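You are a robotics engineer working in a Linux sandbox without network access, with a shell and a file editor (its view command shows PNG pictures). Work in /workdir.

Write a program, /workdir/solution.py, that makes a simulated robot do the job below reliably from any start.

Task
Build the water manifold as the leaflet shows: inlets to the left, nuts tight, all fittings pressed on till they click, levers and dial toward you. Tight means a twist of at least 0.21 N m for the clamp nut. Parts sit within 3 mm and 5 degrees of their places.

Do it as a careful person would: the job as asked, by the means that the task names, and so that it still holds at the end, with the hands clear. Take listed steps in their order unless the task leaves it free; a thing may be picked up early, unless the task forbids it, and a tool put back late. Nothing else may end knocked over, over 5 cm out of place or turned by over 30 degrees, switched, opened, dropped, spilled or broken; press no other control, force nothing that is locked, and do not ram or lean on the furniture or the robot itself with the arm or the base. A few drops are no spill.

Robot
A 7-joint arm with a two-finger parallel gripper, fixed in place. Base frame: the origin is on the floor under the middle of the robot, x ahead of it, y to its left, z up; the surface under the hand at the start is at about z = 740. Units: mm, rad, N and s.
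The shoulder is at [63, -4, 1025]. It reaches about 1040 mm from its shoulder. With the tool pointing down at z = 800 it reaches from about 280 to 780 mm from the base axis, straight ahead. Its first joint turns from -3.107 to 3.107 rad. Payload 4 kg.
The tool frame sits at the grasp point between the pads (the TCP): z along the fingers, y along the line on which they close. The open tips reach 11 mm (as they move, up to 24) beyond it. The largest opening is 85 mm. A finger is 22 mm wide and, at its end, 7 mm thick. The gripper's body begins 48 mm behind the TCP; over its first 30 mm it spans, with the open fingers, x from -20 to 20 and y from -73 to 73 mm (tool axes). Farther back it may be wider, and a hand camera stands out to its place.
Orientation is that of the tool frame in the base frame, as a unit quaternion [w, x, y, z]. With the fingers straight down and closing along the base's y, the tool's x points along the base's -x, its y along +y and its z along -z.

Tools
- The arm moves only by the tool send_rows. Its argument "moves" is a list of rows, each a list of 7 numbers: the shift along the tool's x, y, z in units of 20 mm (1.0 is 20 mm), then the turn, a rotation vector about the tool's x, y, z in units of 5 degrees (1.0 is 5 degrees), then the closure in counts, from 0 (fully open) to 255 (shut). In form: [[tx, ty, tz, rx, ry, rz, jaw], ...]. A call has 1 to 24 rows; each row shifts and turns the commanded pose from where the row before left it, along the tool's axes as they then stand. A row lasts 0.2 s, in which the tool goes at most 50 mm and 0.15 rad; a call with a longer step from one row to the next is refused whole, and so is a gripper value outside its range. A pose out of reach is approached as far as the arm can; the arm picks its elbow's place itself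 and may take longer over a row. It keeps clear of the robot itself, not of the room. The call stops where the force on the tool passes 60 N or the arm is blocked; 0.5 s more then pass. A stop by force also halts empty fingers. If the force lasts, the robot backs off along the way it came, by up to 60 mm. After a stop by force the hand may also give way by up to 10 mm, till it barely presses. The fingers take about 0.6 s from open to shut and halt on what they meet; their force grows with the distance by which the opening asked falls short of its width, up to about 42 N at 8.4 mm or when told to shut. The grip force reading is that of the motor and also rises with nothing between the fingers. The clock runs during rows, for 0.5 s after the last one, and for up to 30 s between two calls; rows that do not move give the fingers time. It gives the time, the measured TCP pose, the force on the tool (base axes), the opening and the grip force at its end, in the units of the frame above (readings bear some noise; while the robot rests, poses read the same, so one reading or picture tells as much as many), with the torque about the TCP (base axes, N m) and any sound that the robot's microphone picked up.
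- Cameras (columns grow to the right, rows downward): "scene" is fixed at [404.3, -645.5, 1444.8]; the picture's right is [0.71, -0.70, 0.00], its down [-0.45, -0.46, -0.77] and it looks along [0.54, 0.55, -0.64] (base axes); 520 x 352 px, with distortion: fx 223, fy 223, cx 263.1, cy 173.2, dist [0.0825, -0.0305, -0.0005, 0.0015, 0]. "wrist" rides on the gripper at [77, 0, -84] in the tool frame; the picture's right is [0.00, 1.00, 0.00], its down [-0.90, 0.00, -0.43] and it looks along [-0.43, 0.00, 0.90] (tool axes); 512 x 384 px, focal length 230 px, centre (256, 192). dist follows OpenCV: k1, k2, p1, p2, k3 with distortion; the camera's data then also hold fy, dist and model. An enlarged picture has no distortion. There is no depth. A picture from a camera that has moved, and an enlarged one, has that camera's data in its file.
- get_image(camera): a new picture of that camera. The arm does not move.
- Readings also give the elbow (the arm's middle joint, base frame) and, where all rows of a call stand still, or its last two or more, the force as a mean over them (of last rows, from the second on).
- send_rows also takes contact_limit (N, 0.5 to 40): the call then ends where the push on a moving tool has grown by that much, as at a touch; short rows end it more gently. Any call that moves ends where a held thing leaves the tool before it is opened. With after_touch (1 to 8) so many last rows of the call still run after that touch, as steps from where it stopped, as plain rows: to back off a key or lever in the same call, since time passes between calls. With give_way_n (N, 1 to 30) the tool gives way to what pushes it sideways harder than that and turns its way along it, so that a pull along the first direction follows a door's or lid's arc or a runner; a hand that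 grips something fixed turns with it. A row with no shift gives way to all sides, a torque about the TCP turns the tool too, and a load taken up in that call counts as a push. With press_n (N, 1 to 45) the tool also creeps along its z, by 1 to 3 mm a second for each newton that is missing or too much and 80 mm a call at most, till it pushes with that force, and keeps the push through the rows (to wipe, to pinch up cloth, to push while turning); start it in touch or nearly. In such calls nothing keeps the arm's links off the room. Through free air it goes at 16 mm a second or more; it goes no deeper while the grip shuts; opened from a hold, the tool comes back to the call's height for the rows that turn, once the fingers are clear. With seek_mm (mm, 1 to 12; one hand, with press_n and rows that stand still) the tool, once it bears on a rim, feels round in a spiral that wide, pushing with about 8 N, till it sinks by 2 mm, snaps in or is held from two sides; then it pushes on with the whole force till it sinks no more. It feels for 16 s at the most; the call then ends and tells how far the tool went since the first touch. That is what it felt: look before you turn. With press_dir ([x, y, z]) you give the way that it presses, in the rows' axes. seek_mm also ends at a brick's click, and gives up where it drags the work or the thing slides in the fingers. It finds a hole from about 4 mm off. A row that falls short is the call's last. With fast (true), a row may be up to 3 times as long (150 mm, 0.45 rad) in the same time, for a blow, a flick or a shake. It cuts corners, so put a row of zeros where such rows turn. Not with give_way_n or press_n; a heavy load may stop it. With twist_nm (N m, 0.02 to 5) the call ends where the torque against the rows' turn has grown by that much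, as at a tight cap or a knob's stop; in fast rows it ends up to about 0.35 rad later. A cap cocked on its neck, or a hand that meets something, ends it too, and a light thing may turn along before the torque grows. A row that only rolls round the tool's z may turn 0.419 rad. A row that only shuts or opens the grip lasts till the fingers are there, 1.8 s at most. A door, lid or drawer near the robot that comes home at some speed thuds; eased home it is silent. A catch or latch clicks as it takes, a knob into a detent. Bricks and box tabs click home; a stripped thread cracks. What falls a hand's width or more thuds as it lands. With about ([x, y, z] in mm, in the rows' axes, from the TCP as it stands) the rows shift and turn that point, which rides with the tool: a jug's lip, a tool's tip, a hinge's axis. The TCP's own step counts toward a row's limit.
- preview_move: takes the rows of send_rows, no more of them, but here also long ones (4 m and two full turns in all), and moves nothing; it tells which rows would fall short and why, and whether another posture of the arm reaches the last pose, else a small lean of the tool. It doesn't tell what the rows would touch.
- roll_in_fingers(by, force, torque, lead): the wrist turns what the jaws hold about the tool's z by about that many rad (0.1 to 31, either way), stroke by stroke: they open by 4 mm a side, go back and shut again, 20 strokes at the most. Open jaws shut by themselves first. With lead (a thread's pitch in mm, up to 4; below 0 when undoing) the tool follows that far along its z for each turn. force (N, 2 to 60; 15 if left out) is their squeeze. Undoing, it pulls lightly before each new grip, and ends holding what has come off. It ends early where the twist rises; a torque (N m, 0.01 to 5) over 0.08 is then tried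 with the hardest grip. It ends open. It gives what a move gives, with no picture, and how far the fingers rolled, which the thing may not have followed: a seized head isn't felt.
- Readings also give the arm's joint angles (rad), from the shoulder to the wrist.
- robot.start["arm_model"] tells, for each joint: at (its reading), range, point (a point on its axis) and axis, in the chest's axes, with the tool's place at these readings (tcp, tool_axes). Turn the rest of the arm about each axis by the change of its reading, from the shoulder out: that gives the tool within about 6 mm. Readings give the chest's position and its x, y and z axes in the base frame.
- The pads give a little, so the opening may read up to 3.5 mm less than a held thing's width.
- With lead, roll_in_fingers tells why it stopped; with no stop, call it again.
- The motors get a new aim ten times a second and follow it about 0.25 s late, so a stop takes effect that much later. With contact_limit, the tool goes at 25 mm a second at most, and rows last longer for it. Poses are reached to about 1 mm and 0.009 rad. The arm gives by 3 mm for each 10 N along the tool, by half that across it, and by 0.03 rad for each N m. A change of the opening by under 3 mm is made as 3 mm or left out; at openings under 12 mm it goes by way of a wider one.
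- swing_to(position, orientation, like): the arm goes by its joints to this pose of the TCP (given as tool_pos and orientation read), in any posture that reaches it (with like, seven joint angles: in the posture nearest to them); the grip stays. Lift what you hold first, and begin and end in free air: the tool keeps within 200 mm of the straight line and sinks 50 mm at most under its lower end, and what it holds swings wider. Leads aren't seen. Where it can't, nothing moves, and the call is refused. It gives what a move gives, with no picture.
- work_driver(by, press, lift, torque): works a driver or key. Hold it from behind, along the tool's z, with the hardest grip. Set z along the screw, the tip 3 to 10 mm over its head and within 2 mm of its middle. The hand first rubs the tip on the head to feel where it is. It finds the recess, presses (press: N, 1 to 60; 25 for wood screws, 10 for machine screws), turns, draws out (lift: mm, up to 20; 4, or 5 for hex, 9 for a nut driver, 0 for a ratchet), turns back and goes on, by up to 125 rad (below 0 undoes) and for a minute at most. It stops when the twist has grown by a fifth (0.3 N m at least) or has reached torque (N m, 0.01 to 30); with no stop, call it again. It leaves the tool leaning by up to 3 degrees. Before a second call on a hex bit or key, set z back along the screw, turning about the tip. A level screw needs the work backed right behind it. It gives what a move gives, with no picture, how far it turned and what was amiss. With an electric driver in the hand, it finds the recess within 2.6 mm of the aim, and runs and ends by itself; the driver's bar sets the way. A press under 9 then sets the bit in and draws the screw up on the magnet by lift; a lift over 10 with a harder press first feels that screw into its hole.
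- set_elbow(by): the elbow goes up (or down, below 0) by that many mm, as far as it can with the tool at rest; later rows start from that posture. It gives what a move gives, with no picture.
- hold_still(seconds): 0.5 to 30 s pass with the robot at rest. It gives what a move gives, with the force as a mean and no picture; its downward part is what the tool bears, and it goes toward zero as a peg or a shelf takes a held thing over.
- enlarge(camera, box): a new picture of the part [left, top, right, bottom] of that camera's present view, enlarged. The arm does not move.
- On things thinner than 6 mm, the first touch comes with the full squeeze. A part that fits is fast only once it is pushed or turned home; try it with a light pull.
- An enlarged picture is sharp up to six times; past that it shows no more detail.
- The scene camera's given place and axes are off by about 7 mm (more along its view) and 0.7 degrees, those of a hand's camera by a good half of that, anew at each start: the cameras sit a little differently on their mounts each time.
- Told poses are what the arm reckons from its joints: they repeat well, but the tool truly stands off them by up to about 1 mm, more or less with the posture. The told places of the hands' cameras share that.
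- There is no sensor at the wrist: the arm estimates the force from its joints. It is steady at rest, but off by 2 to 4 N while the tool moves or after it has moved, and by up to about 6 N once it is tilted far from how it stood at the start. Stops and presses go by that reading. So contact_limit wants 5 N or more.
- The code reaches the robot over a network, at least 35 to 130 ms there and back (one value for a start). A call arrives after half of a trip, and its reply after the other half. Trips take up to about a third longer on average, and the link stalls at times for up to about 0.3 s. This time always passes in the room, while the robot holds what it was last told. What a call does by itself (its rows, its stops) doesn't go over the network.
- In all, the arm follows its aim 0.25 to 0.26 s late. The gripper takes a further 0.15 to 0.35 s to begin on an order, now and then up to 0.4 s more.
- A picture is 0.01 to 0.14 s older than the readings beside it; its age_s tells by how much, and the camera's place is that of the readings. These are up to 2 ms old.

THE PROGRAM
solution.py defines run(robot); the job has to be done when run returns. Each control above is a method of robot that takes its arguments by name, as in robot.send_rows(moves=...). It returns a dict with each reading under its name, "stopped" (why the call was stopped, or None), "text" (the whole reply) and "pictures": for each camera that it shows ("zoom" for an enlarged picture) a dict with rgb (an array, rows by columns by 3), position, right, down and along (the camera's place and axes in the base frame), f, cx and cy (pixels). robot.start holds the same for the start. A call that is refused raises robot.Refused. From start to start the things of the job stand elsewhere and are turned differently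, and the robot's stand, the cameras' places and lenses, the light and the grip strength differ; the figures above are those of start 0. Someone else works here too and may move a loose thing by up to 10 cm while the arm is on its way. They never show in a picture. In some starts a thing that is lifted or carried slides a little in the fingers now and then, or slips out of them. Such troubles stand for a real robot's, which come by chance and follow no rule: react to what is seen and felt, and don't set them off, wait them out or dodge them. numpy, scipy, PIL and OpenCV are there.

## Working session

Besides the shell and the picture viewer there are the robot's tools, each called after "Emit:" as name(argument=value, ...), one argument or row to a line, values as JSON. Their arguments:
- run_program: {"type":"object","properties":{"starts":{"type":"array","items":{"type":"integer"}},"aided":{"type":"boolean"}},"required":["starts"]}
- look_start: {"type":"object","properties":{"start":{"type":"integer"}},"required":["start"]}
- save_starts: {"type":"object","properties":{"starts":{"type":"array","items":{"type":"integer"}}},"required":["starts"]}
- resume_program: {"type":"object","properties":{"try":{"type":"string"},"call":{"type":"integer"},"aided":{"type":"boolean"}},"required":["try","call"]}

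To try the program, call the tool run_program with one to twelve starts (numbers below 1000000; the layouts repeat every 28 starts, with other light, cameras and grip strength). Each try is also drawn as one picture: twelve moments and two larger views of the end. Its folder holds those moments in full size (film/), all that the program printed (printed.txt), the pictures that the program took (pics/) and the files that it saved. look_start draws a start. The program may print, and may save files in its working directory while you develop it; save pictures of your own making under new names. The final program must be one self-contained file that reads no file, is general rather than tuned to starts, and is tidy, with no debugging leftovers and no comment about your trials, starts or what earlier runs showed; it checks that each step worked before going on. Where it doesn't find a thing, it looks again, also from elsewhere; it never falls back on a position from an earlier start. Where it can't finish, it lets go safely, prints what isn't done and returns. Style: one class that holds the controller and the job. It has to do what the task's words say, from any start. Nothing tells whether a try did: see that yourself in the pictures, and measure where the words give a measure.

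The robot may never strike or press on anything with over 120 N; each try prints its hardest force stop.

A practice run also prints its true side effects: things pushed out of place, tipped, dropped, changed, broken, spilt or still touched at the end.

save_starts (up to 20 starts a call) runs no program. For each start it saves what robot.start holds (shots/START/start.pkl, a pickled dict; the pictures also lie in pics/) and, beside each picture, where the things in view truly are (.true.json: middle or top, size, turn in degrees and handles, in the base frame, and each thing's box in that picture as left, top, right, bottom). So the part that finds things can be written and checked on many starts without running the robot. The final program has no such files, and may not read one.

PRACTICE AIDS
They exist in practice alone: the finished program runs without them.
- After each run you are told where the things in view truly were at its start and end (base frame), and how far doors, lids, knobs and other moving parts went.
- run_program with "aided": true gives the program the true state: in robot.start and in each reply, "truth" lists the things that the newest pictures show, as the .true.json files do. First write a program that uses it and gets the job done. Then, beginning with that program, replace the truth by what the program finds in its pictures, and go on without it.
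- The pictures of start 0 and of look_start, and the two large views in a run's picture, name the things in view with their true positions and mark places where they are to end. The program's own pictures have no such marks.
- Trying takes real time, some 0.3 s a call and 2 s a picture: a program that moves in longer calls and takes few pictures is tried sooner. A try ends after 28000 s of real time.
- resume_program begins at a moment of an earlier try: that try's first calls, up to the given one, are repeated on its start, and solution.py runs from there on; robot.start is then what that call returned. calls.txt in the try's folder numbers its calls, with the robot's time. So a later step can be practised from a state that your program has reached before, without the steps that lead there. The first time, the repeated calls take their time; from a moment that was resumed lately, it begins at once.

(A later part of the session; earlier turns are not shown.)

```bash
cd /workdir; sed -n 1,420p dev/main.py
```

```text
# ---------------------------------------------------------------- the controller and the job

HOVER = 100.0           # how far back along its fingers the hand stands to look at a thing
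NUT_TORQUE = 0.35       # N m
THREAD_LEAD = 1.25
SURVEYS = (dict(azimuths=(15, -15, -45, 45, 75), radius=570), dict(azimuths=(-60, -30, 0, 25, 50, 75), radius=500))
SURVEY_HEIGHT = 1110.0
CLEAR_HEIGHT = 270.0    # over the table: from there the arm may swing by its joints
EASY, BEARABLE = 8.0, 14.0      # burdens of a pose of the hand

# How far a fit may change a pose: shift, turn, and roll about the thing's own axis.
RESTING = (5, 5, 0.01, 0.01, 0.01, 10, 0.01)
LYING = (5, 5, 0.3, 1, 1, 10, 10)
PROPPED = (5, 5, 3, 6, 6, 10, 5)
LEANING = (20, 20, 0.01, 0.01, 4, 6, 0.01)
SEATED = (2, 2, 0.01, 0.01, 0.01, 0.5, 0.01)
IN_HAND = (0.5, 0.3, 0.5, 0.3, 0.5, 0.5)
SLID = (0.5, 0.5, 4, 1, 8, 1)
BAR_IN_HAND = (0.1, 2, 0.5, 0.01, 0.1, 0.5)
BAR_SLID = (0.5, 2, 4, 0.01, 8, 0.5)
ON_SPIGOT = (0.3, 0.3, 4, 0.3, 0.3, 10, 0.01)
FAR_REACHES = (12, 8, 5, 3, 1.5)                   # how far edges are sought, round by round, from a rough pose
MOUNTED = (5, 5, 6, 0.6, 0.6, 0.6, 10, 10, 2)      # the camera on the hand, and the board on the table


class ManifoldBuilder:
    """Finds the parts with the wrist camera and builds the manifold step by step.

    InterruptedError means that a move or a check went wrong and the step is to be tried again;
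    RuntimeError means that the job cannot go on.
    """

    def __init__(self, robot):
        self.robot = robot
        self.arm = arm_of(robot.start)
        self.axis = self.arm.points[0, :2]
        self.mount = np.eye(4)          # the camera's true pose in its told pose
        self.tints, self.plain = [], None
        self.table = 740.0
        self.things = []
        self.top = self.room = None     # the sides of the known table top and of the room known to be free
        self.lost = []                  # things that went astray, each where it was last
        self.last = {}                  # by kind: the pose in which one went astray
        self.used = []                  # where things were set down in the present step
        self.blocked = []               # poses that the hand did not get to in the present step
        self.doubts = 0                 # how often no plan was found in the present step
        self.held = self.hold = self.grasp = None
        self.jaw = 0.0
        self.clicked = False
        self.read(robot.start)

    # ------------------------------------------------------------ moving

    def read(self, reply):
        self.pose = pose_of(reply["tool_pos"], reply["orientation"])
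        self.force, self.joints = np.array(reply["force"]), np.array(reply["joint angles"])
        self.opening, self.still = reply["opening"], False
        self.clicked |= any(line.startswith("heard") and ("snap" in line or "click" in line)
                            for line in reply["text"].splitlines())

    def call(self, control, **arguments):
        reply = getattr(self.robot, control)(**arguments)
        if "tool_pos" in reply:
            self.read(reply)
        DEV.call(self, control, arguments, reply)  #D
        if self.held is not None and self.opening < self.hold.width - 5:
            dropped, self.held = self.held, None
            LOG("DROP", dropped.kind.name, self.pose[:3, 3])  #D
            self.place(dropped, self.pose @ self.grasp)
            self.lose(dropped)
            raise InterruptedError
        return reply

    def rows_to(self, poses, stride):
        rows, last = [], self.pose
        for pose in poses:
            offset, rotation, axes = pose[:3, 3] - last[:3, 3], untwist(inverse(last) @ pose)[3:], last[:3, :3]
            count = int(max(np.linalg.norm(offset) / stride, np.linalg.norm(rotation) / 8)) + 1
            for _ in range(count):
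                rows.append([*(offset @ axes / count / 20), *(rotation / count / 5), self.jaw])
                axes = axes @ turn(rotation, 1 / count)[:3, :3]
            last = pose
        return rows + [[0] * 6 + [self.jaw]]

    def send(self, rows, **options):
        """Tells whether all rows ran."""
        rows = np.array(rows, float).tolist()
        return all(self.call("send_rows", moves=rows[first:first + 24], **options)["stopped"] is None
                   for first in range(0, len(rows), 24))

    def off(self, pose):
        """How far the hand is from a pose, a degree counting as a millimetre."""
        return np.linalg.norm(untwist(inverse(self.pose) @ pose))

    def move(self, *poses, stride=35, within=np.inf):
        """Goes straight through the poses, and corrects till it is near enough to the last."""
        for attempt in range(4):
            if not self.send(self.rows_to(poses[-1:] if attempt else poses, stride)):
                raise InterruptedError
            if self.off(poses[-1]) < within:
                break

    def touch(self, pose, limit=7, stride=3):
        """Creeps to a pose, or till it meets something."""
        self.send(self.rows_to([pose], stride), contact_limit=limit)

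    def nudge(self, offset):
        self.send(self.rows_to([shift(*offset) @ self.pose], 40))

    def relax(self, rest, keep=0.0):
        """Rises till the hand hardly presses."""
        for _ in range(4):
            excess = self.force[2] - rest[2] - keep
            if excess < 3:
                break
            self.nudge((0, 0, excess / 3))

    def set_jaw(self, opening):
        jaw = float(np.clip(3 * (85 - opening), 0, 255))
        if jaw != self.jaw:
            self.jaw = jaw
            self.send([[0] * 6 + [jaw]])

    def raised(self, pose, height, radius=np.inf):
        """A reachable pose at least so high over the table and at most so far out."""
        out = np.r_[pose[:2, 3] - self.axis, 0]
        lifted = shift(0, 0, max(0, self.table + height - pose[2, 3])) @ pose
        inward = max(0, np.linalg.norm(out) - radius)
        for extra in sorted(range(-160, 300, 20), key=abs):
            moved = shift(*(-(inward + extra) * unit(out))) @ lifted
            if joints_for(self.arm, moved) is not None:
                return moved
        return None

    def hover(self, hand):
        """Where the hand stands back to look at what it is to take; a little aside where the reach is short."""
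        back, out = hand @ shift(0, 0, -HOVER), unit(np.r_[hand[:2, 3] - self.axis, 0])
        poses = (shift(*(aside * out)) @ back for aside in (0, -15, -30, 15, 30))
        return next((pose for pose in poses if joints_for(self.arm, pose) is not None), back)

    def swing(self, first, last):
        """Poses from one to another. The tool turns as the joints would turn it, and goes straight where it can."""
        begin, end, offset = joints_for(self.arm, first), joints_for(self.arm, last), last[:3, 3] - first[:3, 3]
        parts = np.linspace(0, 1, int(max(np.abs(end - begin).max() / 0.1, np.linalg.norm(offset) / 30)) + 2)
        joints = begin + np.outer(parts, end - begin)
        curved = [forward(self.arm, posture)[0] for posture in joints]
        straight = [shift(*(first[:3, 3] + part * offset - pose[:3, 3])) @ pose for part, pose in zip(parts, curved)]
        postures = [joints_for(self.arm, pose) for pose in straight]
        if any(posture is None for posture in postures) or np.abs(postures - joints).max() > 0.6:
            return curved
        return straight

    def room_at(self, pose):
        """How clear of the table and the things on it the hand and what it holds are at a pose."""
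        width = int(self.opening) + 1
        bodies = [(hand_form(width, width), pose)] + ([(self.held.kind.form, pose @ self.grasp)] if self.held else [])
        lowest = min(apply(at, form.corners)[:, 2].min() for form, at in bodies)
        return min((lowest - self.table) / 2.5, *(self.gap(form, at, [self.held]) for form, at in bodies))

    def path(self, goal):
        """The lowest way up, across and down to a pose that keeps clear of everything, or None."""
        tight = min(3, self.room_at(self.pose) - 2, self.room_at(goal) - 2)
        for least, radius, height in product((15, 5), (np.inf, 480), (0, 65, 90, 115, 150, 200, 260, 370)):
            first, last = self.raised(self.pose, height, radius), self.raised(goal, height, radius)
            if first is not None and last is not None and min(self.room_at(first), self.room_at(last)) >= least:
                up, across, down = between(self.pose, first), self.swing(first, last), between(last, goal)
                if (all(self.room_at(pose) >= least for pose in across)
                        and all(self.room_at(pose) >= tight for pose in up + down)):
                    return up + across + [last] + down
        LOG("NOPATH", tight, goal[:3, 3])  #D
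        return None

    def contorted(self):
        """Tells whether the wrist has flipped over or the elbow has sunk to one side."""
        return self.joints[5] < -0.25 or abs(self.joints[2]) > 1.6

    def follow(self, way):
        """Goes along a way bit by bit. Tells whether it got to the end before the arm was contorted."""
        for first in range(0, len(way), 12):
            if self.contorted():
                return False
            self.move(*way[first:first + 12], stride=48)
        return True

    def travel(self, goal):
        """Goes to a pose with the elbow up."""
        posture = joints_for(self.arm, self.pose)
        way = self.path(goal) if posture is None or np.abs(self.joints - posture).max() < 1.3 else None
        if way is None or not self.follow(way):
            LOG("AWRY", self.joints)  #D
            self.rise(np.clip(heading(self.pose[:3, 3]), -15, 45))
            way = self.path(goal)
            if way is not None and not self.follow(way):
                way = None
        if way is not None and (abs(self.joints[2]) > 0.7 or self.off(goal) > 6):
            self.call("set_elbow", by=150)
            self.move(goal)
        if self.off(goal) > 6:
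            self.blocked.append(goal)
            raise InterruptedError

    def swing_to(self, joints):
        pose = forward(self.arm, joints)[0]
        orientation = np.roll(Rotation.from_matrix(pose[:3, :3]).as_quat(), 1)
        self.call("swing_to", position=pose[:3, 3].tolist(), orientation=orientation.tolist(), like=joints.tolist())

    def rise(self, azimuth):
        """Goes up to the height of the survey and takes on the posture that the plans count on."""
        above = self.raised(self.pose, CLEAR_HEIGHT, SURVEYS[0]["radius"])
        if above is None:
            above = shift(0, 0, max(0, self.table + CLEAR_HEIGHT - self.pose[2, 3])) @ self.pose
        if self.off(above) > 10:
            self.move(above)
        goal = joints_for(self.arm, turn(Z, azimuth) @ hand_at((SURVEYS[0]["radius"], 0, SURVEY_HEIGHT + 10), 0, 25))
        parts = np.linspace(0, 1, 5 * int(np.abs(goal - self.joints)[:6].max() + 1) + 1)
        direct = self.joints + np.outer(parts, goal - self.joints)
        ways = (direct - lift * np.outer(np.sin(np.pi * parts), np.eye(7)[1]) for lift in (0, 0.3, 0.6))
        way = max(ways, key=lambda way: min(self.room_at(forward(self.arm, joints)[0]) for joints in way[1:]))
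        for joints in way[5:-1:5]:
            with suppress(self.robot.Refused):
                self.swing_to(joints)
        self.swing_to(goal)

    # ------------------------------------------------------------ looking

    def photograph(self, box=None):
        """A picture from the wrist, or an enlarged part of the last one, with the fingers masked off."""
        if box is None:
            picture = self.call("get_image", camera="wrist")["pictures"]["wrist"]
            pixels = picture["rgb"][::4, ::4].reshape(-1, 3).astype(float)
            light = pixels.mean(1)
            lit = light > 0.45 * np.percentile(light, 80)
            if self.pose[2, 3] > SURVEY_HEIGHT - 20:
                self.tints.append(np.median(pixels[lit] / light[lit, None], 0))
            grey = np.median(self.tints, 0) * np.median(light[lit])
        else:
            left, top, right, bottom = box = [int(side) for side in box]
            picture = self.call("enlarge", camera="wrist", box=box)["pictures"]["zoom"]
            grey = self.plain.grey * picture["rgb"].mean() / self.plain.rgb[top:bottom, left:right].mean()
        rgb, told = picture["rgb"], shift(*picture["position"])
        told[:3, :3] = Rotation.from_matrix(np.array([picture["right"], picture["down"], picture["along"]]).T).as_matrix()
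        view = Record(rgb=rgb, grey=grey, tones=tones_of(rgb, grey), f=picture["f"], size=np.array(rgb.shape[1::-1]),
                      centre=np.array([picture["cx"], picture["cy"]]) - 0.5, told=told, pose=told @ self.mount)
        clear, width = np.ones(rgb.shape[:2], np.uint8), int(self.opening)
        for _, corners in hand_form(width, width).solids[4:]:
            marks = project(view, apply(inverse(view.pose) @ self.pose, np.maximum(corners, (-99, -99, -92))))
            cv2.fillConvexPoly(clear, cv2.convexHull(np.clip(marks, -3e3, 3e3).astype(np.int32)), 0)
        border = 5 if self.held else int(view.f / 25) | 1
        view.clear = cv2.erode(clear, np.ones((border, border)), borderValue=0)
        if box is None:
            self.plain, self.still = view, True
        return view

    def look_at(self, kind, *poses):
        """A picture and, of a small thing, an enlarged one that shows it at the given poses."""
        plain = self.photograph()
        if kind.form.radius > 150:
            return [plain]
        marks = np.vstack([project(plain, apply(inverse(plain.pose) @ pose, kind.form.corners)) for pose in poses])
        scale = np.clip(np.max((np.ptp(marks, axis=0) + 36) / plain.size), 0.25, 0.9)
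        size = np.round(scale * plain.size / (4, 3)).min() * np.array((4, 3))
        corner = np.clip(np.round((marks.min(0) + marks.max(0) - size) / 2), 0, plain.size - size)
        return [plain, self.photograph([*corner, *(corner + size)])]

    def overview(self):
        plain = self.photograph()
        width, height = plain.size
        return [plain] + [self.photograph((width / 4, top, 3 * width / 4, top + height / 2)) for top in (0, 0.44 * height)]

    def survey(self, azimuths, radius):
        self.set_jaw(85)
        views = []
        for azimuth in azimuths:
            self.travel(turn(Z, azimuth) @ hand_at((radius, 0, SURVEY_HEIGHT), 0, 25))
            views += self.overview()
        return views

    def hiders(self, view, form, pose, skip):
        """The things that may stand between a camera and a shape, with their poses in the camera."""
        eye, middle, found = view.pose[:3, 3], apply(pose, form.middle), []
        lowest = apply(pose, form.corners)[:, 2].min()
        for other in self.things:
            at = self.pose @ self.grasp if other is self.held else other.pose
            corners = apply(at, other.kind.form.corners)
            aside = np.linalg.norm(np.cross(apply(at, other.kind.form.middle) - eye, unit(middle - eye)))
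            if other is not skip and aside < form.radius + other.kind.form.radius and corners[:, 2].max() > lowest:
                found.append((other.kind.form, inverse(view.pose) @ at))
        return found

    def fit(self, kind, pose, views, spread=None, reaches=(5, 3, 1.5, 1), skip=None, frame=None):
        """Moves a pose, along the axes of a frame, till the shape lies on the pictures. Also gives how well it does."""
        spread = spread or (RESTING if upright(pose) or kind.long else LYING)
        frame = shift(*apply(pose, kind.form.middle * Z)) if frame is None else frame
        inner = inverse(frame) @ pose

        def moved(values):
            return frame @ twist(values[:6]) @ inner @ turn(Z, values[6])

        sights = [(kind.form, view, lambda values, back=inverse(view.pose): back @ moved(values),
                   self.hiders(view, kind.form, pose, skip)) for view in views]
        values, found = align(sights, np.zeros(7), spread, reaches)
        DEV.fit(self, kind, moved(values), views, values, found)  #D
        return moved(values), found

    @staticmethod
    def share_shown(view, kind, pose):
        return shown(view, apply(inverse(view.pose) @ pose, kind.cloud[::5])).mean()

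    def ranked(self, views, kind, pose):
        """Pictures in the order of how well they show a thing."""
        def worth(view):
            return self.share_shown(view, kind, pose) ** 4 * view.f / np.linalg.norm(view.pose[:3, 3] - pose[:3, 3])

        return sorted(views, key=worth, reverse=True)

    def locate(self, kind, pose, views, skip=None):
        """Fits a thing, from a rough pose, in those pictures of a survey that show it best."""
        views = self.ranked(views, kind, pose)
        if kind.name == "leaflet":
            return self.fit(kind, pose, views[:4], LEANING, (14, 10, 6, 3, 2), skip, pose)
        return self.fit(kind, pose, views[:1], None, FAR_REACHES if kind.form.radius > 150 else (5, 3, 1.5, 1), skip)

    def sides(self, views, kind, pose):
        """Pictures of a thing from up to three different places."""
        best = {}
        for view in self.ranked(views, kind, pose):
            if self.share_shown(view, kind, pose) > 0.4:
                best.setdefault(tuple(view.pose[:3, 3].round()), view)
        return list(best.values())[:3]

    def locate_propped(self, kind, pose, views):
        """Fits a thing that may rest with one end on something else."""
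        middle, tilt = apply(pose, kind.form.middle), np.degrees(9 / kind.form.radius)
        starts = [pose] + [shift(*(middle + 8 * Z)) @ turn(axis, tilt) @ shift(*-middle) @ pose
                           for axis in (X, -X, Y, -Y)]
        views, reaches = self.sides(views, kind, pose), FAR_REACHES if kind.long else (7, 4, 2, 1.5)
        return max((self.fit(kind, start, views, PROPPED, reaches) for start in starts), key=lambda fit: fit[1])

    def as_before(self, kind, pose):
        """A guess at a bar's pose with the inlet where it was: neither a fall nor a shove swaps the ends."""
        swapped = "bar" in kind.name and pose[:3, 1] @ self.last.get(kind.name, pose)[:3, 1] < 0
        return pose @ turn(Z, 180) if swapped else pose

    def on_brackets(self, chart, kind, views, on_board):
        """Rated poses of a bar that may have fallen on the brackets. It takes pictures from two places or more."""
        bare = Record(**{**vars(chart), "free": chart.source >= 0})
        guesses = [guess for floor, rest in product((SADDLE_FLOOR - 4, STRAP_SEAT - 2), kind.rests)
                   for guess in search(bare, kind, [rest], self.table + floor, on_board, 1)]
        if not guesses:
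            return []
        score, likeliest = max(guesses, key=lambda guess: guess[0])
        views = self.sides(views, kind, likeliest)
        if len(views) < 2:
            return []

        def rated(start, reaches):
            pose, found = self.fit(kind, start, views, PROPPED, reaches)
            return score + found + 0.1 - 0.04 * max(0, abs(self.gap(BAR_BULK, pose)) - 3), pose

        fits = [rated(self.as_before(kind, guess) @ shift(0, along), FAR_REACHES)
                for (_, guess), along in product(guesses, (0, 15, -15, 30, -30))]
        for _ in range(2):
            axis = max(fits, key=lambda fit: fit[0])[1] @ shift(0, 0, 13)
            rolled = [axis @ turn(Y, roll) @ shift(0, 0, -13) for roll in (0, 90, 180, 270)]
            fits += [rated(shift(0, 0, up) @ pose @ shift(0, along), (7, 4, 2, 1.5)) for pose in rolled
                     if pose[2, 2] > -0.6 for up, along in ((0, 0), (7, 0), (-7, 0), (0, 11), (0, -11))]
        return fits

    def place(self, thing, pose):
        thing.pose, thing.cloud = pose, apply(pose, thing.kind.cloud)
        thing.low, thing.high = thing.cloud.min(0), thing.cloud.max(0)
        thing.middle = apply(pose, thing.kind.form.middle)

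    def thing_at(self, kind, pose):
        thing = Record(kind=kind, loose=bool(kind.pinches), seen=None)
        self.place(thing, pose)
        return thing

    def lose(self, thing):
        self.things = [other for other in self.things if other is not thing]
        self.lost.append(thing)
        self.last[thing.kind.name] = thing.pose

    def named(self, name):
        return [thing for thing in self.things if thing.kind.name == name]

    def missing(self):
        return [kind for kind in KINDS.values() if len(self.named(kind.name)) < kind.count]

    def candidates(self, chart, kind, views, upset):
        """Fitted poses that a missing thing may have, with their ratings."""
        out = np.linalg.norm(chart.points[..., :2] - self.axis, axis=2)
        allowed, most = (out > 200) & (out < 980), kind.count - len(self.named(kind.name)) + 5
        floors = [(self.table, allowed)]
        for board in self.named("board"):
            on_board = np.all(np.abs(apply(inverse(board.pose), chart.points)[..., :2]) < BOARD_HALF, axis=2)
            floors = [(self.table, allowed & ~on_board), (self.table + BOARD_TOP, on_board)]
            allowed = allowed & (out > np.linalg.norm(board.middle[:2] - self.axis))
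            if upset and "bar" in kind.name:
                yield from self.on_brackets(chart, kind, views, on_board)
            else:
                floors.append((self.table + STRAP_SEAT - 2, on_board))
        if kind.keys:
            guesses = search(chart, kind, kind.usual, *floors[0], most)
        else:
            guesses = search_leaflet(chart, self.table, allowed)
        if upset and kind.pinches:
            searches = [([rest], *floor) for floor in floors for rest in kind.rests][len(kind.usual):]
            guesses += [(score - 0.08, pose) for how in searches for score, pose in search(chart, kind, *how, 2)]
            guesses = [(score, self.as_before(kind, pose)) for score, pose in guesses]
            last = [(0.5, thing.pose) for thing in self.lost if thing.kind is kind]
            for score, guess in sorted(guesses, key=lambda guess: -guess[0])[:2] + last[-1:]:
                pose, found = self.locate_propped(kind, guess, views)
                if self.gap(kind.form, pose) < 4:
                    yield score + found - 0.15, pose
        for score, guess in guesses:
            pose, found = self.locate(kind, guess, views)
            yield score + found, pose
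```

```bash
cd /workdir; sed -n 420,800p dev/main.py
```

```text
            yield score + found, pose

    def credible(self, thing, views):
        """Tells whether a thing that went astray was seen nearly whole, and in nothing else's place."""
        return (max(self.share_shown(view, thing.kind, thing.pose) for view in views) > 0.8
                and self.gap(thing.kind.form, thing.pose) > -7)

    def find(self, views, middle=(420, 0), half=(580, 900), upset=True, kinds=None):
        """Looks for the missing things in pictures of the table; for upset ones, also on the board."""
        chart = chart_of(views, (*middle[:2], self.table + BOARD_TOP), half)
        for thing in self.things:
            cover(chart, thing.kind.form.solids[upset and thing.kind.name == "board":], thing.pose)
        for kind in [kind for kind in self.missing() if kinds is None or kind.name in kinds]:
            rated = sorted(self.candidates(chart, kind, views, upset), key=lambda item: -item[0])
            LOG("find", kind.name, [(r, int(np.degrees(np.arccos(np.clip(p[2, 2], -1, 1))))) for r, p in rated[:kind.count + 2]])  #D
            for rating, pose in rated:
                thing = self.thing_at(kind, pose)
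                thing.seen = views[0]
                taken = any(distance(other.kind.form, apply(inverse(other.pose), [thing.middle]))[0] < 4
                            for other in self.things)
                if (len(self.named(kind.name)) < kind.count and rating > kind.needs and not taken
                        and (not upset or self.credible(thing, views))):
                    self.things.append(thing)
                    cover(chart, kind.form.solids, pose)
        DEV.chart(self, chart)  #D

    def calibrate(self, views):
        """Learns how the camera sits on the hand from the board, seen from several sides, and feels the board's height."""
        board = self.named("board")[0]
        if board.pose[:2, 0] @ (board.pose[:2, 3] - self.axis) < 0:
            self.place(board, board.pose @ turn(Z, 180))
        centre, ahead = board.pose[:3, 3], heading(board.pose[:2, 3] - self.axis)
        views = [view for view in views if self.share_shown(view, board.kind, board.pose) > 0.6]
        for yaw, height in ((90, 200), (90, 95), (0, 130), (-90, 200), (-90, 95)):
            self.travel(hand_at(centre + height * Z, ahead + yaw))
            views.append(self.photograph())
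        self.set_jaw(0)
        low = hand_at(centre + (BOARD_TOP + fingertip(0)) * Z, ahead - 90)
        self.move(shift(0, 0, 25) @ low)
        self.touch(shift(0, 0, -25) @ low, limit=6, stride=2)
        felt = self.pose[2, 3] - low[2, 3]
        self.move(shift(0, 0, HOVER) @ low)
        self.table += felt
        for thing in self.things:
            self.place(thing, shift(0, 0, felt) @ thing.pose)

        def board_at(values):
            return board.pose @ twist([values[6], values[7], 0, 0, 0, values[8]])

        sights = [(board.kind.form, view, lambda values, told=view.told: inverse(told @ twist(values[:6])) @ board_at(values),
                   self.hiders(view, board.kind.form, board.pose, board)) for view in views]
        along = (inverse(board.pose) @ views[0].told)[:2, :2]
        starts = [np.r_[aside, 0, 0, 0, 0, along @ aside, 0] for aside in product((0, 6, -6, 12, -12), repeat=2)]
        values, _ = max((align(sights, start, MOUNTED, (11, 7, 4, 2, 1.5)) for start in starts), key=lambda fit: fit[1])
        values, found = align(sights, values, MOUNTED, (4, 2.5, 1.5, 1.5, 1, 1))
        LOG("calibrate", felt, values, found, len(views))  #D
        if found < 0.45:
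            raise InterruptedError
        self.mount = twist(values[:6])
        self.place(board, board_at(values))

    def take_stock(self):
        """Surveys the table and finds the board, the leaflet and all parts."""
        self.things = []
        self.rise(SURVEYS[0]["azimuths"][0])
        for plan in SURVEYS:
            views = self.survey(**plan)
            self.find(views, upset=False, kinds=("board", "red bar", "blue bar", "leaflet"))
            if self.named("board") and self.named("leaflet"):
                break
        else:
            raise RuntimeError("the board or the leaflet is not to be seen")
        self.calibrate(views)
        for view in views:
            view.pose = view.told @ self.mount
        for thing in self.things[1:]:
            self.place(thing, self.locate(thing.kind, thing.pose, views, thing)[0])
        self.find(views, upset=False)
        if self.missing():
            self.find(self.survey(**SURVEYS[1]), upset=False)
        self.bound()
        return True

    def bound(self):
        """The table reaches at least as far as the things on it, and no wall stands between them and the robot."""
        corners = np.vstack([apply(thing.pose, thing.kind.form.corners) for thing in self.things])
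        self.top = ConvexHull(corners[corners[:, 2] < self.table + 30, :2]).equations
        self.room = ConvexHull(np.vstack([corners[:, :2], self.axis + (0, 150), self.axis - (0, 150)])).equations

    def inset(self, points):
        """How far points lie inside the known table top."""
        return -np.max(points[..., :2] @ self.top[:, :2].T + self.top[:, 2], axis=-1)

    def seek(self, kind):
        """Looks again for what has gone astray: where it was last, then all over the table."""
        while self.lost and self.missing():
            where, sought, views = self.lost[-1].middle, self.lost[-1].kind, []
            self.set_jaw(85)
            out = np.clip(np.linalg.norm(where[:2]) - 20, 420, 640)
            for nearer, aside, lower in ((0, 0, 0), (140, 60, 40), (-20, -70, 70)):
                if len(self.named(sought.name)) < sought.count:
                    spot = (max(out - nearer, 330), aside, SURVEY_HEIGHT - lower)
                    self.travel(turn(Z, np.clip(heading(where), -60, 75)) @ hand_at(spot, 0, 25))
                    views += self.overview()
                    self.find(views, where, (320, 320))
            self.lost.pop()
        self.lost = []
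        for plan in SURVEYS:
            if not any(thing.loose for thing in self.named(kind.name)):
                self.find(self.survey(**plan))
        if not any(thing.loose for thing in self.named(kind.name)):
            raise RuntimeError(f"no {kind.name} is to be found")

    def watch(self, target):
        """Checks on a thing and its neighbours before the hand goes down to it."""
        views, where = self.look_at(target.kind, target.pose), target.middle
        plain = views[0]
        for thing in [thing for thing in self.things if thing.loose]:
            if thing is target:
                pose, found = self.fit(thing.kind, thing.pose, views[-1:], skip=thing)
                thing.seen = plain
            elif np.linalg.norm(thing.middle - where) < 200 and self.share_shown(plain, thing.kind, thing.pose) > 0.9:
                pose, found = thing.pose, self.fit(thing.kind, thing.pose, [plain], reaches=(4, 2), skip=thing)[1] + 0.3
            else:
                continue
            if found > (0.72 if not thing.kind.long else 0.45 if upright(thing.pose) else 0.32):
                self.place(thing, pose)
            else:
                LOG("LOST", thing.kind.name, thing.middle, found, thing is target)  #D
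                self.lose(thing)
        if self.lost:
            self.find(views, where, (220, 220), kinds=[name for name in KINDS if "bar" not in name])

    def measure_grasp(self, views):
        """Finds how the thing sits between the fingers, also where it has slid."""
        kind, pose = self.held.kind, self.pose @ self.grasp
        frame = hand_at(apply(pose, self.hold.centre), heading(self.pose[:3, 1]) + 90)
        roll = 5 if "valve" in kind.name else 0.01
        firm, slid = (BAR_IN_HAND, BAR_SLID) if "bar" in kind.name else (IN_HAND, SLID)
        best, found = self.fit(kind, pose, views, (*firm, roll), (4, 3, 1.5, 1), self.held, frame)
        for drop, tilt in product((0, 5, 10), (0, 12, -12)):
            start = shift(0, 0, -drop) @ frame @ turn(Y, tilt) @ inverse(frame) @ pose
            other, share = self.fit(kind, start, views, (*slid, roll), (6, 4, 2, 1), self.held, frame)
            if share > found + 0.04:
                best, found = other, share
            if found > 0.75:
                break
        LOG("grasp", kind.name, untwist(inverse(frame) @ best @ inverse(pose) @ frame), found)  #D
        self.grasp = inverse(self.pose) @ best
        return found

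    # ------------------------------------------------------------ planning

    def gap(self, form, pose, skip=(), most=22.0):
        """The distance from a shape to the nearest thing."""
        corners, back = apply(pose, form.corners), inverse(pose)
        low, high, least = corners.min(0) - 2 * most, corners.max(0) + 2 * most, most
        for thing in self.things:
            if any(thing is other for other in skip) or np.any(thing.low > high) or np.any(thing.high < low):
                continue
            points = apply(back, thing.cloud)
            beyond = np.maximum(form.corners.min(0) - points, points - form.corners.max(0)).max(1)
            points = points[beyond < least + thing.kind.berth]
            if len(points):
                least = min(least, distance(form, points).min() - thing.kind.berth)
        return least

    def burden(self, hand, width, opening, thing):
        """What speaks against having the hand at a pose round a thing: infinite where it cannot be there."""
        form = hand_form(width, opening)
        corners = apply(hand, form.corners)
        body = corners[form.corners[:, 2] < -40, 2].min() - self.table
        outside = np.max(corners[:, :2] @ self.room[:, :2].T + self.room[:, 2])
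        if body < 9 or corners[:, 2].min() < self.table - 1 or outside > 120:
            return np.inf
        postures = [joints_for(self.arm, hand)]
        if postures[0] is None:
            return np.inf
        hover = self.hover(hand)
        postures += [joints_for(self.arm, pose) for pose in (hover, hand @ shift(0, 0, -45), shift(0, 0, 25) @ hand)]
        if any(posture is None for posture in postures):
            return np.inf
        gap = min(self.gap(form, hand, [thing], 15), self.gap(form, hover, [thing], 25) - 10)
        if gap < 0.5:
            return np.inf
        strain = np.maximum(np.abs(postures[0][[4, 6]]) - (1.2, 1.8), 0).sum() + max(0.4 - postures[0][5], 0) * 4
        failures = sum(np.abs(hand - other)[:3].sum(0) @ (30, 30, 30, 0.15) < 25 for other in self.blocked)
        return 5 * failures + 15 / gap + 20 / (body - 8) + 0.3 / min(map(slack, postures)) + 2 * strain + max(outside - 50, 0) / 20

    def bearable(self):
        """The greatest burden to take on; more where no plan was found before."""
        return BEARABLE * (1 + self.doubts / 2)

    def holds(self, thing, pose, rest=None, most=None):
        """The holds by which a thing can be put in or, given a way to rest, be set down like that; best first."""
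        cloud, queue = apply(pose, thing.kind.cloud), []
        lowest = cloud[:, 2].min() + 2.5 if cloud[:, 2].min() > self.table + 5 else self.table + 1.5
        for index, hold in enumerate(holds_of(thing.kind, pose, lowest, rest is None)):
            after = hold.hand if rest is None else rest @ inverse(pose) @ hold.hand
            leans = np.degrees(np.arccos(np.clip([-hold.hand[2, 2], -after[2, 2]], -1, 1)))
            if leans[1] < (67 if after[2, 0] > 0 else 56) and abs(after[2, 1]) < 0.5:
                turning = np.degrees(np.arccos(np.clip(hold.hand[:3, 1] @ self.pose[:3, 1], -1, 1)))
                hold.cost += leans.max() / 15 + 10 * abs(after[2, 1]) + min(turning, 30) / 100
                queue.append((hold.cost, index, False, hold))
        heapq.heapify(queue)
        while queue:
            _, index, rated, hold = heapq.heappop(queue)
            if rated:
                yield hold
            elif distance(hand_form(hold.width + 3, hold.opening), apply(inverse(hold.hand), cloud)).min() > 0.2:
                burden = self.burden(hold.hand, hold.width, hold.opening, thing)
                if burden < (most or self.bearable()):
                    hold.cost += burden - 1
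                    heapq.heappush(queue, (hold.cost, index, True, hold))

    def within_reach(self, thing, pose):
        return next(self.holds(thing, pose, pose, EASY), None) is not None

    def direct(self, thing, pose, step, most=None):
        """A plan to put a thing in straight from a pose, or None."""
        base, best = self.named(step.base)[0], None
        ahead = heading(base.pose[:2, 3] - self.axis)
        for hold in islice(self.holds(thing, pose, None, most), 24 if thing.kind.period == 360 else 3):
            if best and hold.cost + 1.5 > best.cost:
                break
            for yaw in range(0, 360, max(thing.kind.period, 30)):
                seat = step.seat @ turn(Z, yaw)
                hand = base.pose @ seat @ inverse(pose) @ hold.hand
                burden = self.burden(hand, hold.width, round(hold.width + 8), thing)
                cost = hold.cost + burden + abs(wrap(heading(hand[:3, 0]) - ahead)) / 200
                if burden < self.bearable() and (best is None or cost < best.cost):
                    best = Record(thing=thing, hold=hold, seat=seat, spot=None, cost=cost)
        return best

    def spots(self, thing, near, shun=None):
        """Free places on the table within easy reach, best first."""
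        grid = np.stack(np.meshgrid(np.arange(-100, 800, 20), np.arange(-700, 800, 20)), -1).reshape(-1, 2)
        out = np.linalg.norm(grid - self.axis, axis=1)
        inside = self.inset(grid)
        others = np.vstack([other.cloud[::4, :2] for other in self.things if other is not thing])
        free = cKDTree(others).query(grid)[0]
        cost = (np.linalg.norm(grid - near[:2], axis=1) / 200 + np.abs(out - 520) / 100
                + np.maximum(110 - free, 0) / 20 + np.maximum(90 - inside, 0) / 30)
        cost[(out < 330) | (out > 680) | (inside < 25) | (free < 38)] = np.inf
        for used in self.used[:-1]:
            cost += np.linalg.norm(grid - used[:2], axis=1) < 50
        if shun is not None:
            cost[np.linalg.norm(grid - shun.middle[:2], axis=1) < 170 + shun.kind.form.radius] = np.inf
        while cost.min() < np.inf:
            spot = grid[np.argmin(cost)]
            cost[np.linalg.norm(grid - spot, axis=1) < 45] = np.inf
            yield spot

    def setting(self, spot, grasp, hold):
        """The hand's pose that sets a thing on a spot, or just over it where the fingertips are in the way."""
        hand = spot @ inverse(grasp)
        dip = self.table + 0.7 - apply(hand, hand_form(hold.width, hold.opening).corners)[:, 2].min()
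        return shift(0, 0, np.clip(dip, 0, 6)) @ hand

    def set_downs(self, thing, grasp, hold, rest, spots):
        """Poses on the table to which the hand can bring a thing, resting in a given way."""
        middle, form = apply(rest, thing.kind.form.middle) * (1, 1, 0), thing.kind.form
        for spot in spots:
            poses = [shift(*spot, self.table) @ turn(Z, yaw) @ shift(*-middle) @ rest for yaw in range(0, 360, 30)]
            costs = [self.burden(self.setting(pose, grasp, hold), hold.width, hold.opening, thing) for pose in poses]
            for cost, pose in sorted(zip(costs, poses), key=lambda option: option[0]):
                if cost < EASY and self.inset(apply(pose, form.corners)).min() > 0 and self.gap(form, pose, [thing]) > 20:
                    yield pose

    def staged(self, thing, pose, rest, useful=lambda pose: True, shun=None, ahead=False):
        """A plan to set a thing down in a useful pose, or None. A look ahead asks for more room and tries less."""
        spots = list(islice(self.spots(thing, apply(pose, thing.kind.form.middle), shun), 3 if ahead else 14))
        for hold in islice(self.holds(thing, pose, rest, EASY if ahead else None), 2 if ahead else 4):
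            spot = next(filter(useful, self.set_downs(thing, inverse(hold.hand) @ pose, hold, rest, spots)), None)
            if spot is not None:
                return Record(thing=thing, hold=hold, seat=None, spot=spot)
        return None

    def ready(self, thing, step, pose):
        """Tells whether a thing can easily be put in from a pose, be it after standing it up."""
        if upright(pose):
            return self.direct(thing, pose, step, EASY)
        return (self.righting(thing, pose)
                or self.staged(thing, pose, UPRIGHT, partial(self.ready, thing, step), ahead=True))

    @staticmethod
    def rests_of(kind, pose):
        """The ways in which a thing can rest, the nearest to a pose first."""
        return sorted(kind.rests, key=lambda rest: -rest[2, :3] @ pose[2, :3])

    def raking(self, thing, useful):
        """A plan to draw a thing with the fingertips to a useful pose, or None."""
        outward, form = heading(thing.middle[:2] - self.axis), thing.kind.form
        along = heading(thing.pose[:3, np.argmax(np.ptp(form.corners, axis=0))])
        yaws = along + np.array((90, -90)) if thing.kind.long else outward + np.arange(0, 360, 30)
        opening = 40 if thing.kind.long else 14
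        touching = min(4, self.gap(form, thing.pose, [thing]) - 0.5)
        for yaw, pull in product(sorted(yaws, key=lambda yaw: abs(wrap(yaw - outward))), (40, 70, 20, 100, 130, 160)):
            back = turn(Z, yaw)[:3, 0]
            way = [shift(*(-part * back)) for part in np.linspace(0, pull + 10, 8)]
            end = shift(*(-pull * back)) @ thing.pose
            if (self.inset(apply(end, form.middle)) < 40 and abs(wrap(yaw - outward)) > 30
                    or any(self.gap(form, step @ thing.pose, [thing]) < touching for step in way[1:])
                    or not useful(end)):
                continue
            for lean in (15, 0, 25, 35, 45):
                slant = back + np.tan(np.radians(lean)) * Z
                foot = np.r_[thing.middle[:2], thing.low[2] + 2.5]
                edge = foot + back * (np.max((thing.cloud - foot) @ slant) + 6)
                hand = hand_at(edge, yaw, lean) @ shift(11, 0, -fingertip(opening))
                if all(self.burden(step @ hand, opening, opening, thing) < self.bearable() for step in way):
                    return Record(thing=thing, hold=Record(hand=hand, width=opening, opening=opening), seat=None,
                                  spot=None, end=end, way=np.outer(np.linspace(0, pull + 6, pull // 30 + 2), -back))
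        return None

    def righting(self, thing, pose):
        """A plan to roll a bar up from its side, by the tip of a spigot that turns in a light pinch, or None."""
        if "bar" not in thing.kind.name or abs(pose[2, 0]) < 0.95:
            return None
        form, top = thing.kind.form, pose[:3, 2]
        edge, axis = apply(pose, (-16 * np.sign(pose[2, 0]), 0, 0)), unit(np.cross(top, Z))
        touching = min(3, self.gap(form, pose, [thing]) - 0.5)
        for pull in (0, 12, -12, 24, -24, 36, 48):
            poses = [shift(*(edge + pull * top)) @ turn(axis, angle) @ shift(*-edge) @ pose for angle in range(0, 91, 15)]
            if any(self.gap(form, rolled, [thing]) < touching for rolled in poses):
                continue
            for lean, index, yaw in product((0, 15, -15), (2, 3), heading(top) + np.array((180, 0))):
                pivot = spigot_at(index)[:3, 3] - 3 * Z
                hand = hand_at(apply(pose, pivot + 7.5 * Z), yaw, lean) @ shift(0, 0, 6 - fingertip(14))
                way = np.array([apply(rolled, pivot) - apply(pose, pivot) + Z for rolled in poses[:-1]])
                if all(self.burden(shift(*offset) @ hand, 14, 28, thing) < self.bearable() for offset in (0 * Z, *way)):
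                    return Record(thing=thing, hold=Record(hand=hand, width=14, opening=28), seat=None, spot=None,
                                  end=poses[-1], way=way)
        return None

    def plans_for(self, parts, step):
        """Plans, or None, that bring one of some parts nearer to its seat; the shortest ways first."""
        for thing in parts:
            yield self.direct(thing, thing.pose, step)
        for thing in parts:
            if not upright(thing.pose):
                yield self.righting(thing, thing.pose)
                yield self.staged(thing, thing.pose, UPRIGHT, partial(self.ready, thing, step))
        for thing in parts:
            for rest in self.rests_of(thing.kind, thing.pose)[:2]:
                yield self.staged(thing, thing.pose, rest, partial(self.ready, thing, step))
        for thing, rest in product(parts, step.kind.rests):
            if rest[2, 2] > thing.pose[2, 2] + 0.5:
                yield self.staged(thing, thing.pose, rest)
        for thing in parts:
            if not self.within_reach(thing, thing.pose):
                yield self.raking(thing, partial(self.within_reach, thing))
            elif thing.kind.long and upright(thing.pose):
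                yield self.raking(thing, partial(self.ready, thing, step))

    def clearings(self, thing, step):
        """Plans, or None, that take away the loose things that hinder work on a part; the worst first."""
        everything = self.things
        near = [other for other in everything if other.loose and other is not thing
                and np.linalg.norm(other.cloud - thing.middle, axis=1).min() < 150 + thing.kind.form.radius]
        self.things = [other for other in everything if not any(other is hindrance for hindrance in near)]
        plan = near and next(filter(None, self.plans_for([thing], step)), None)
        self.things = everything
        if plan:
            form = hand_form(plan.hold.opening, plan.hold.opening)
            for other in sorted(near, key=lambda other: distance(form, apply(inverse(plan.hold.hand), other.cloud)).min()):
                yield self.staged(other, other.pose, self.rests_of(other.kind, other.pose)[0], shun=thing)

    def hemmed(self, thing, pose):
        """Tells whether a thing would be hard to get at beside the finished manifold."""
        everything, board = self.things, self.named("board")[0]
        if np.any(np.abs(apply(inverse(board.pose), pose[:3, 3])[:2]) > np.add(BOARD_HALF, 110)):
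            return False
        self.things = everything + [self.thing_at(step.kind, self.named(step.base)[0].pose @ step.seat)
                                    for step in STEPS if step.base != "board"]
        reached = self.within_reach(thing, pose)
        self.things = everything
        return not reached

    def precautions(self, step):
        """Plans, or None, that take loose parts away from the board before the fittings on it are in the way."""
```

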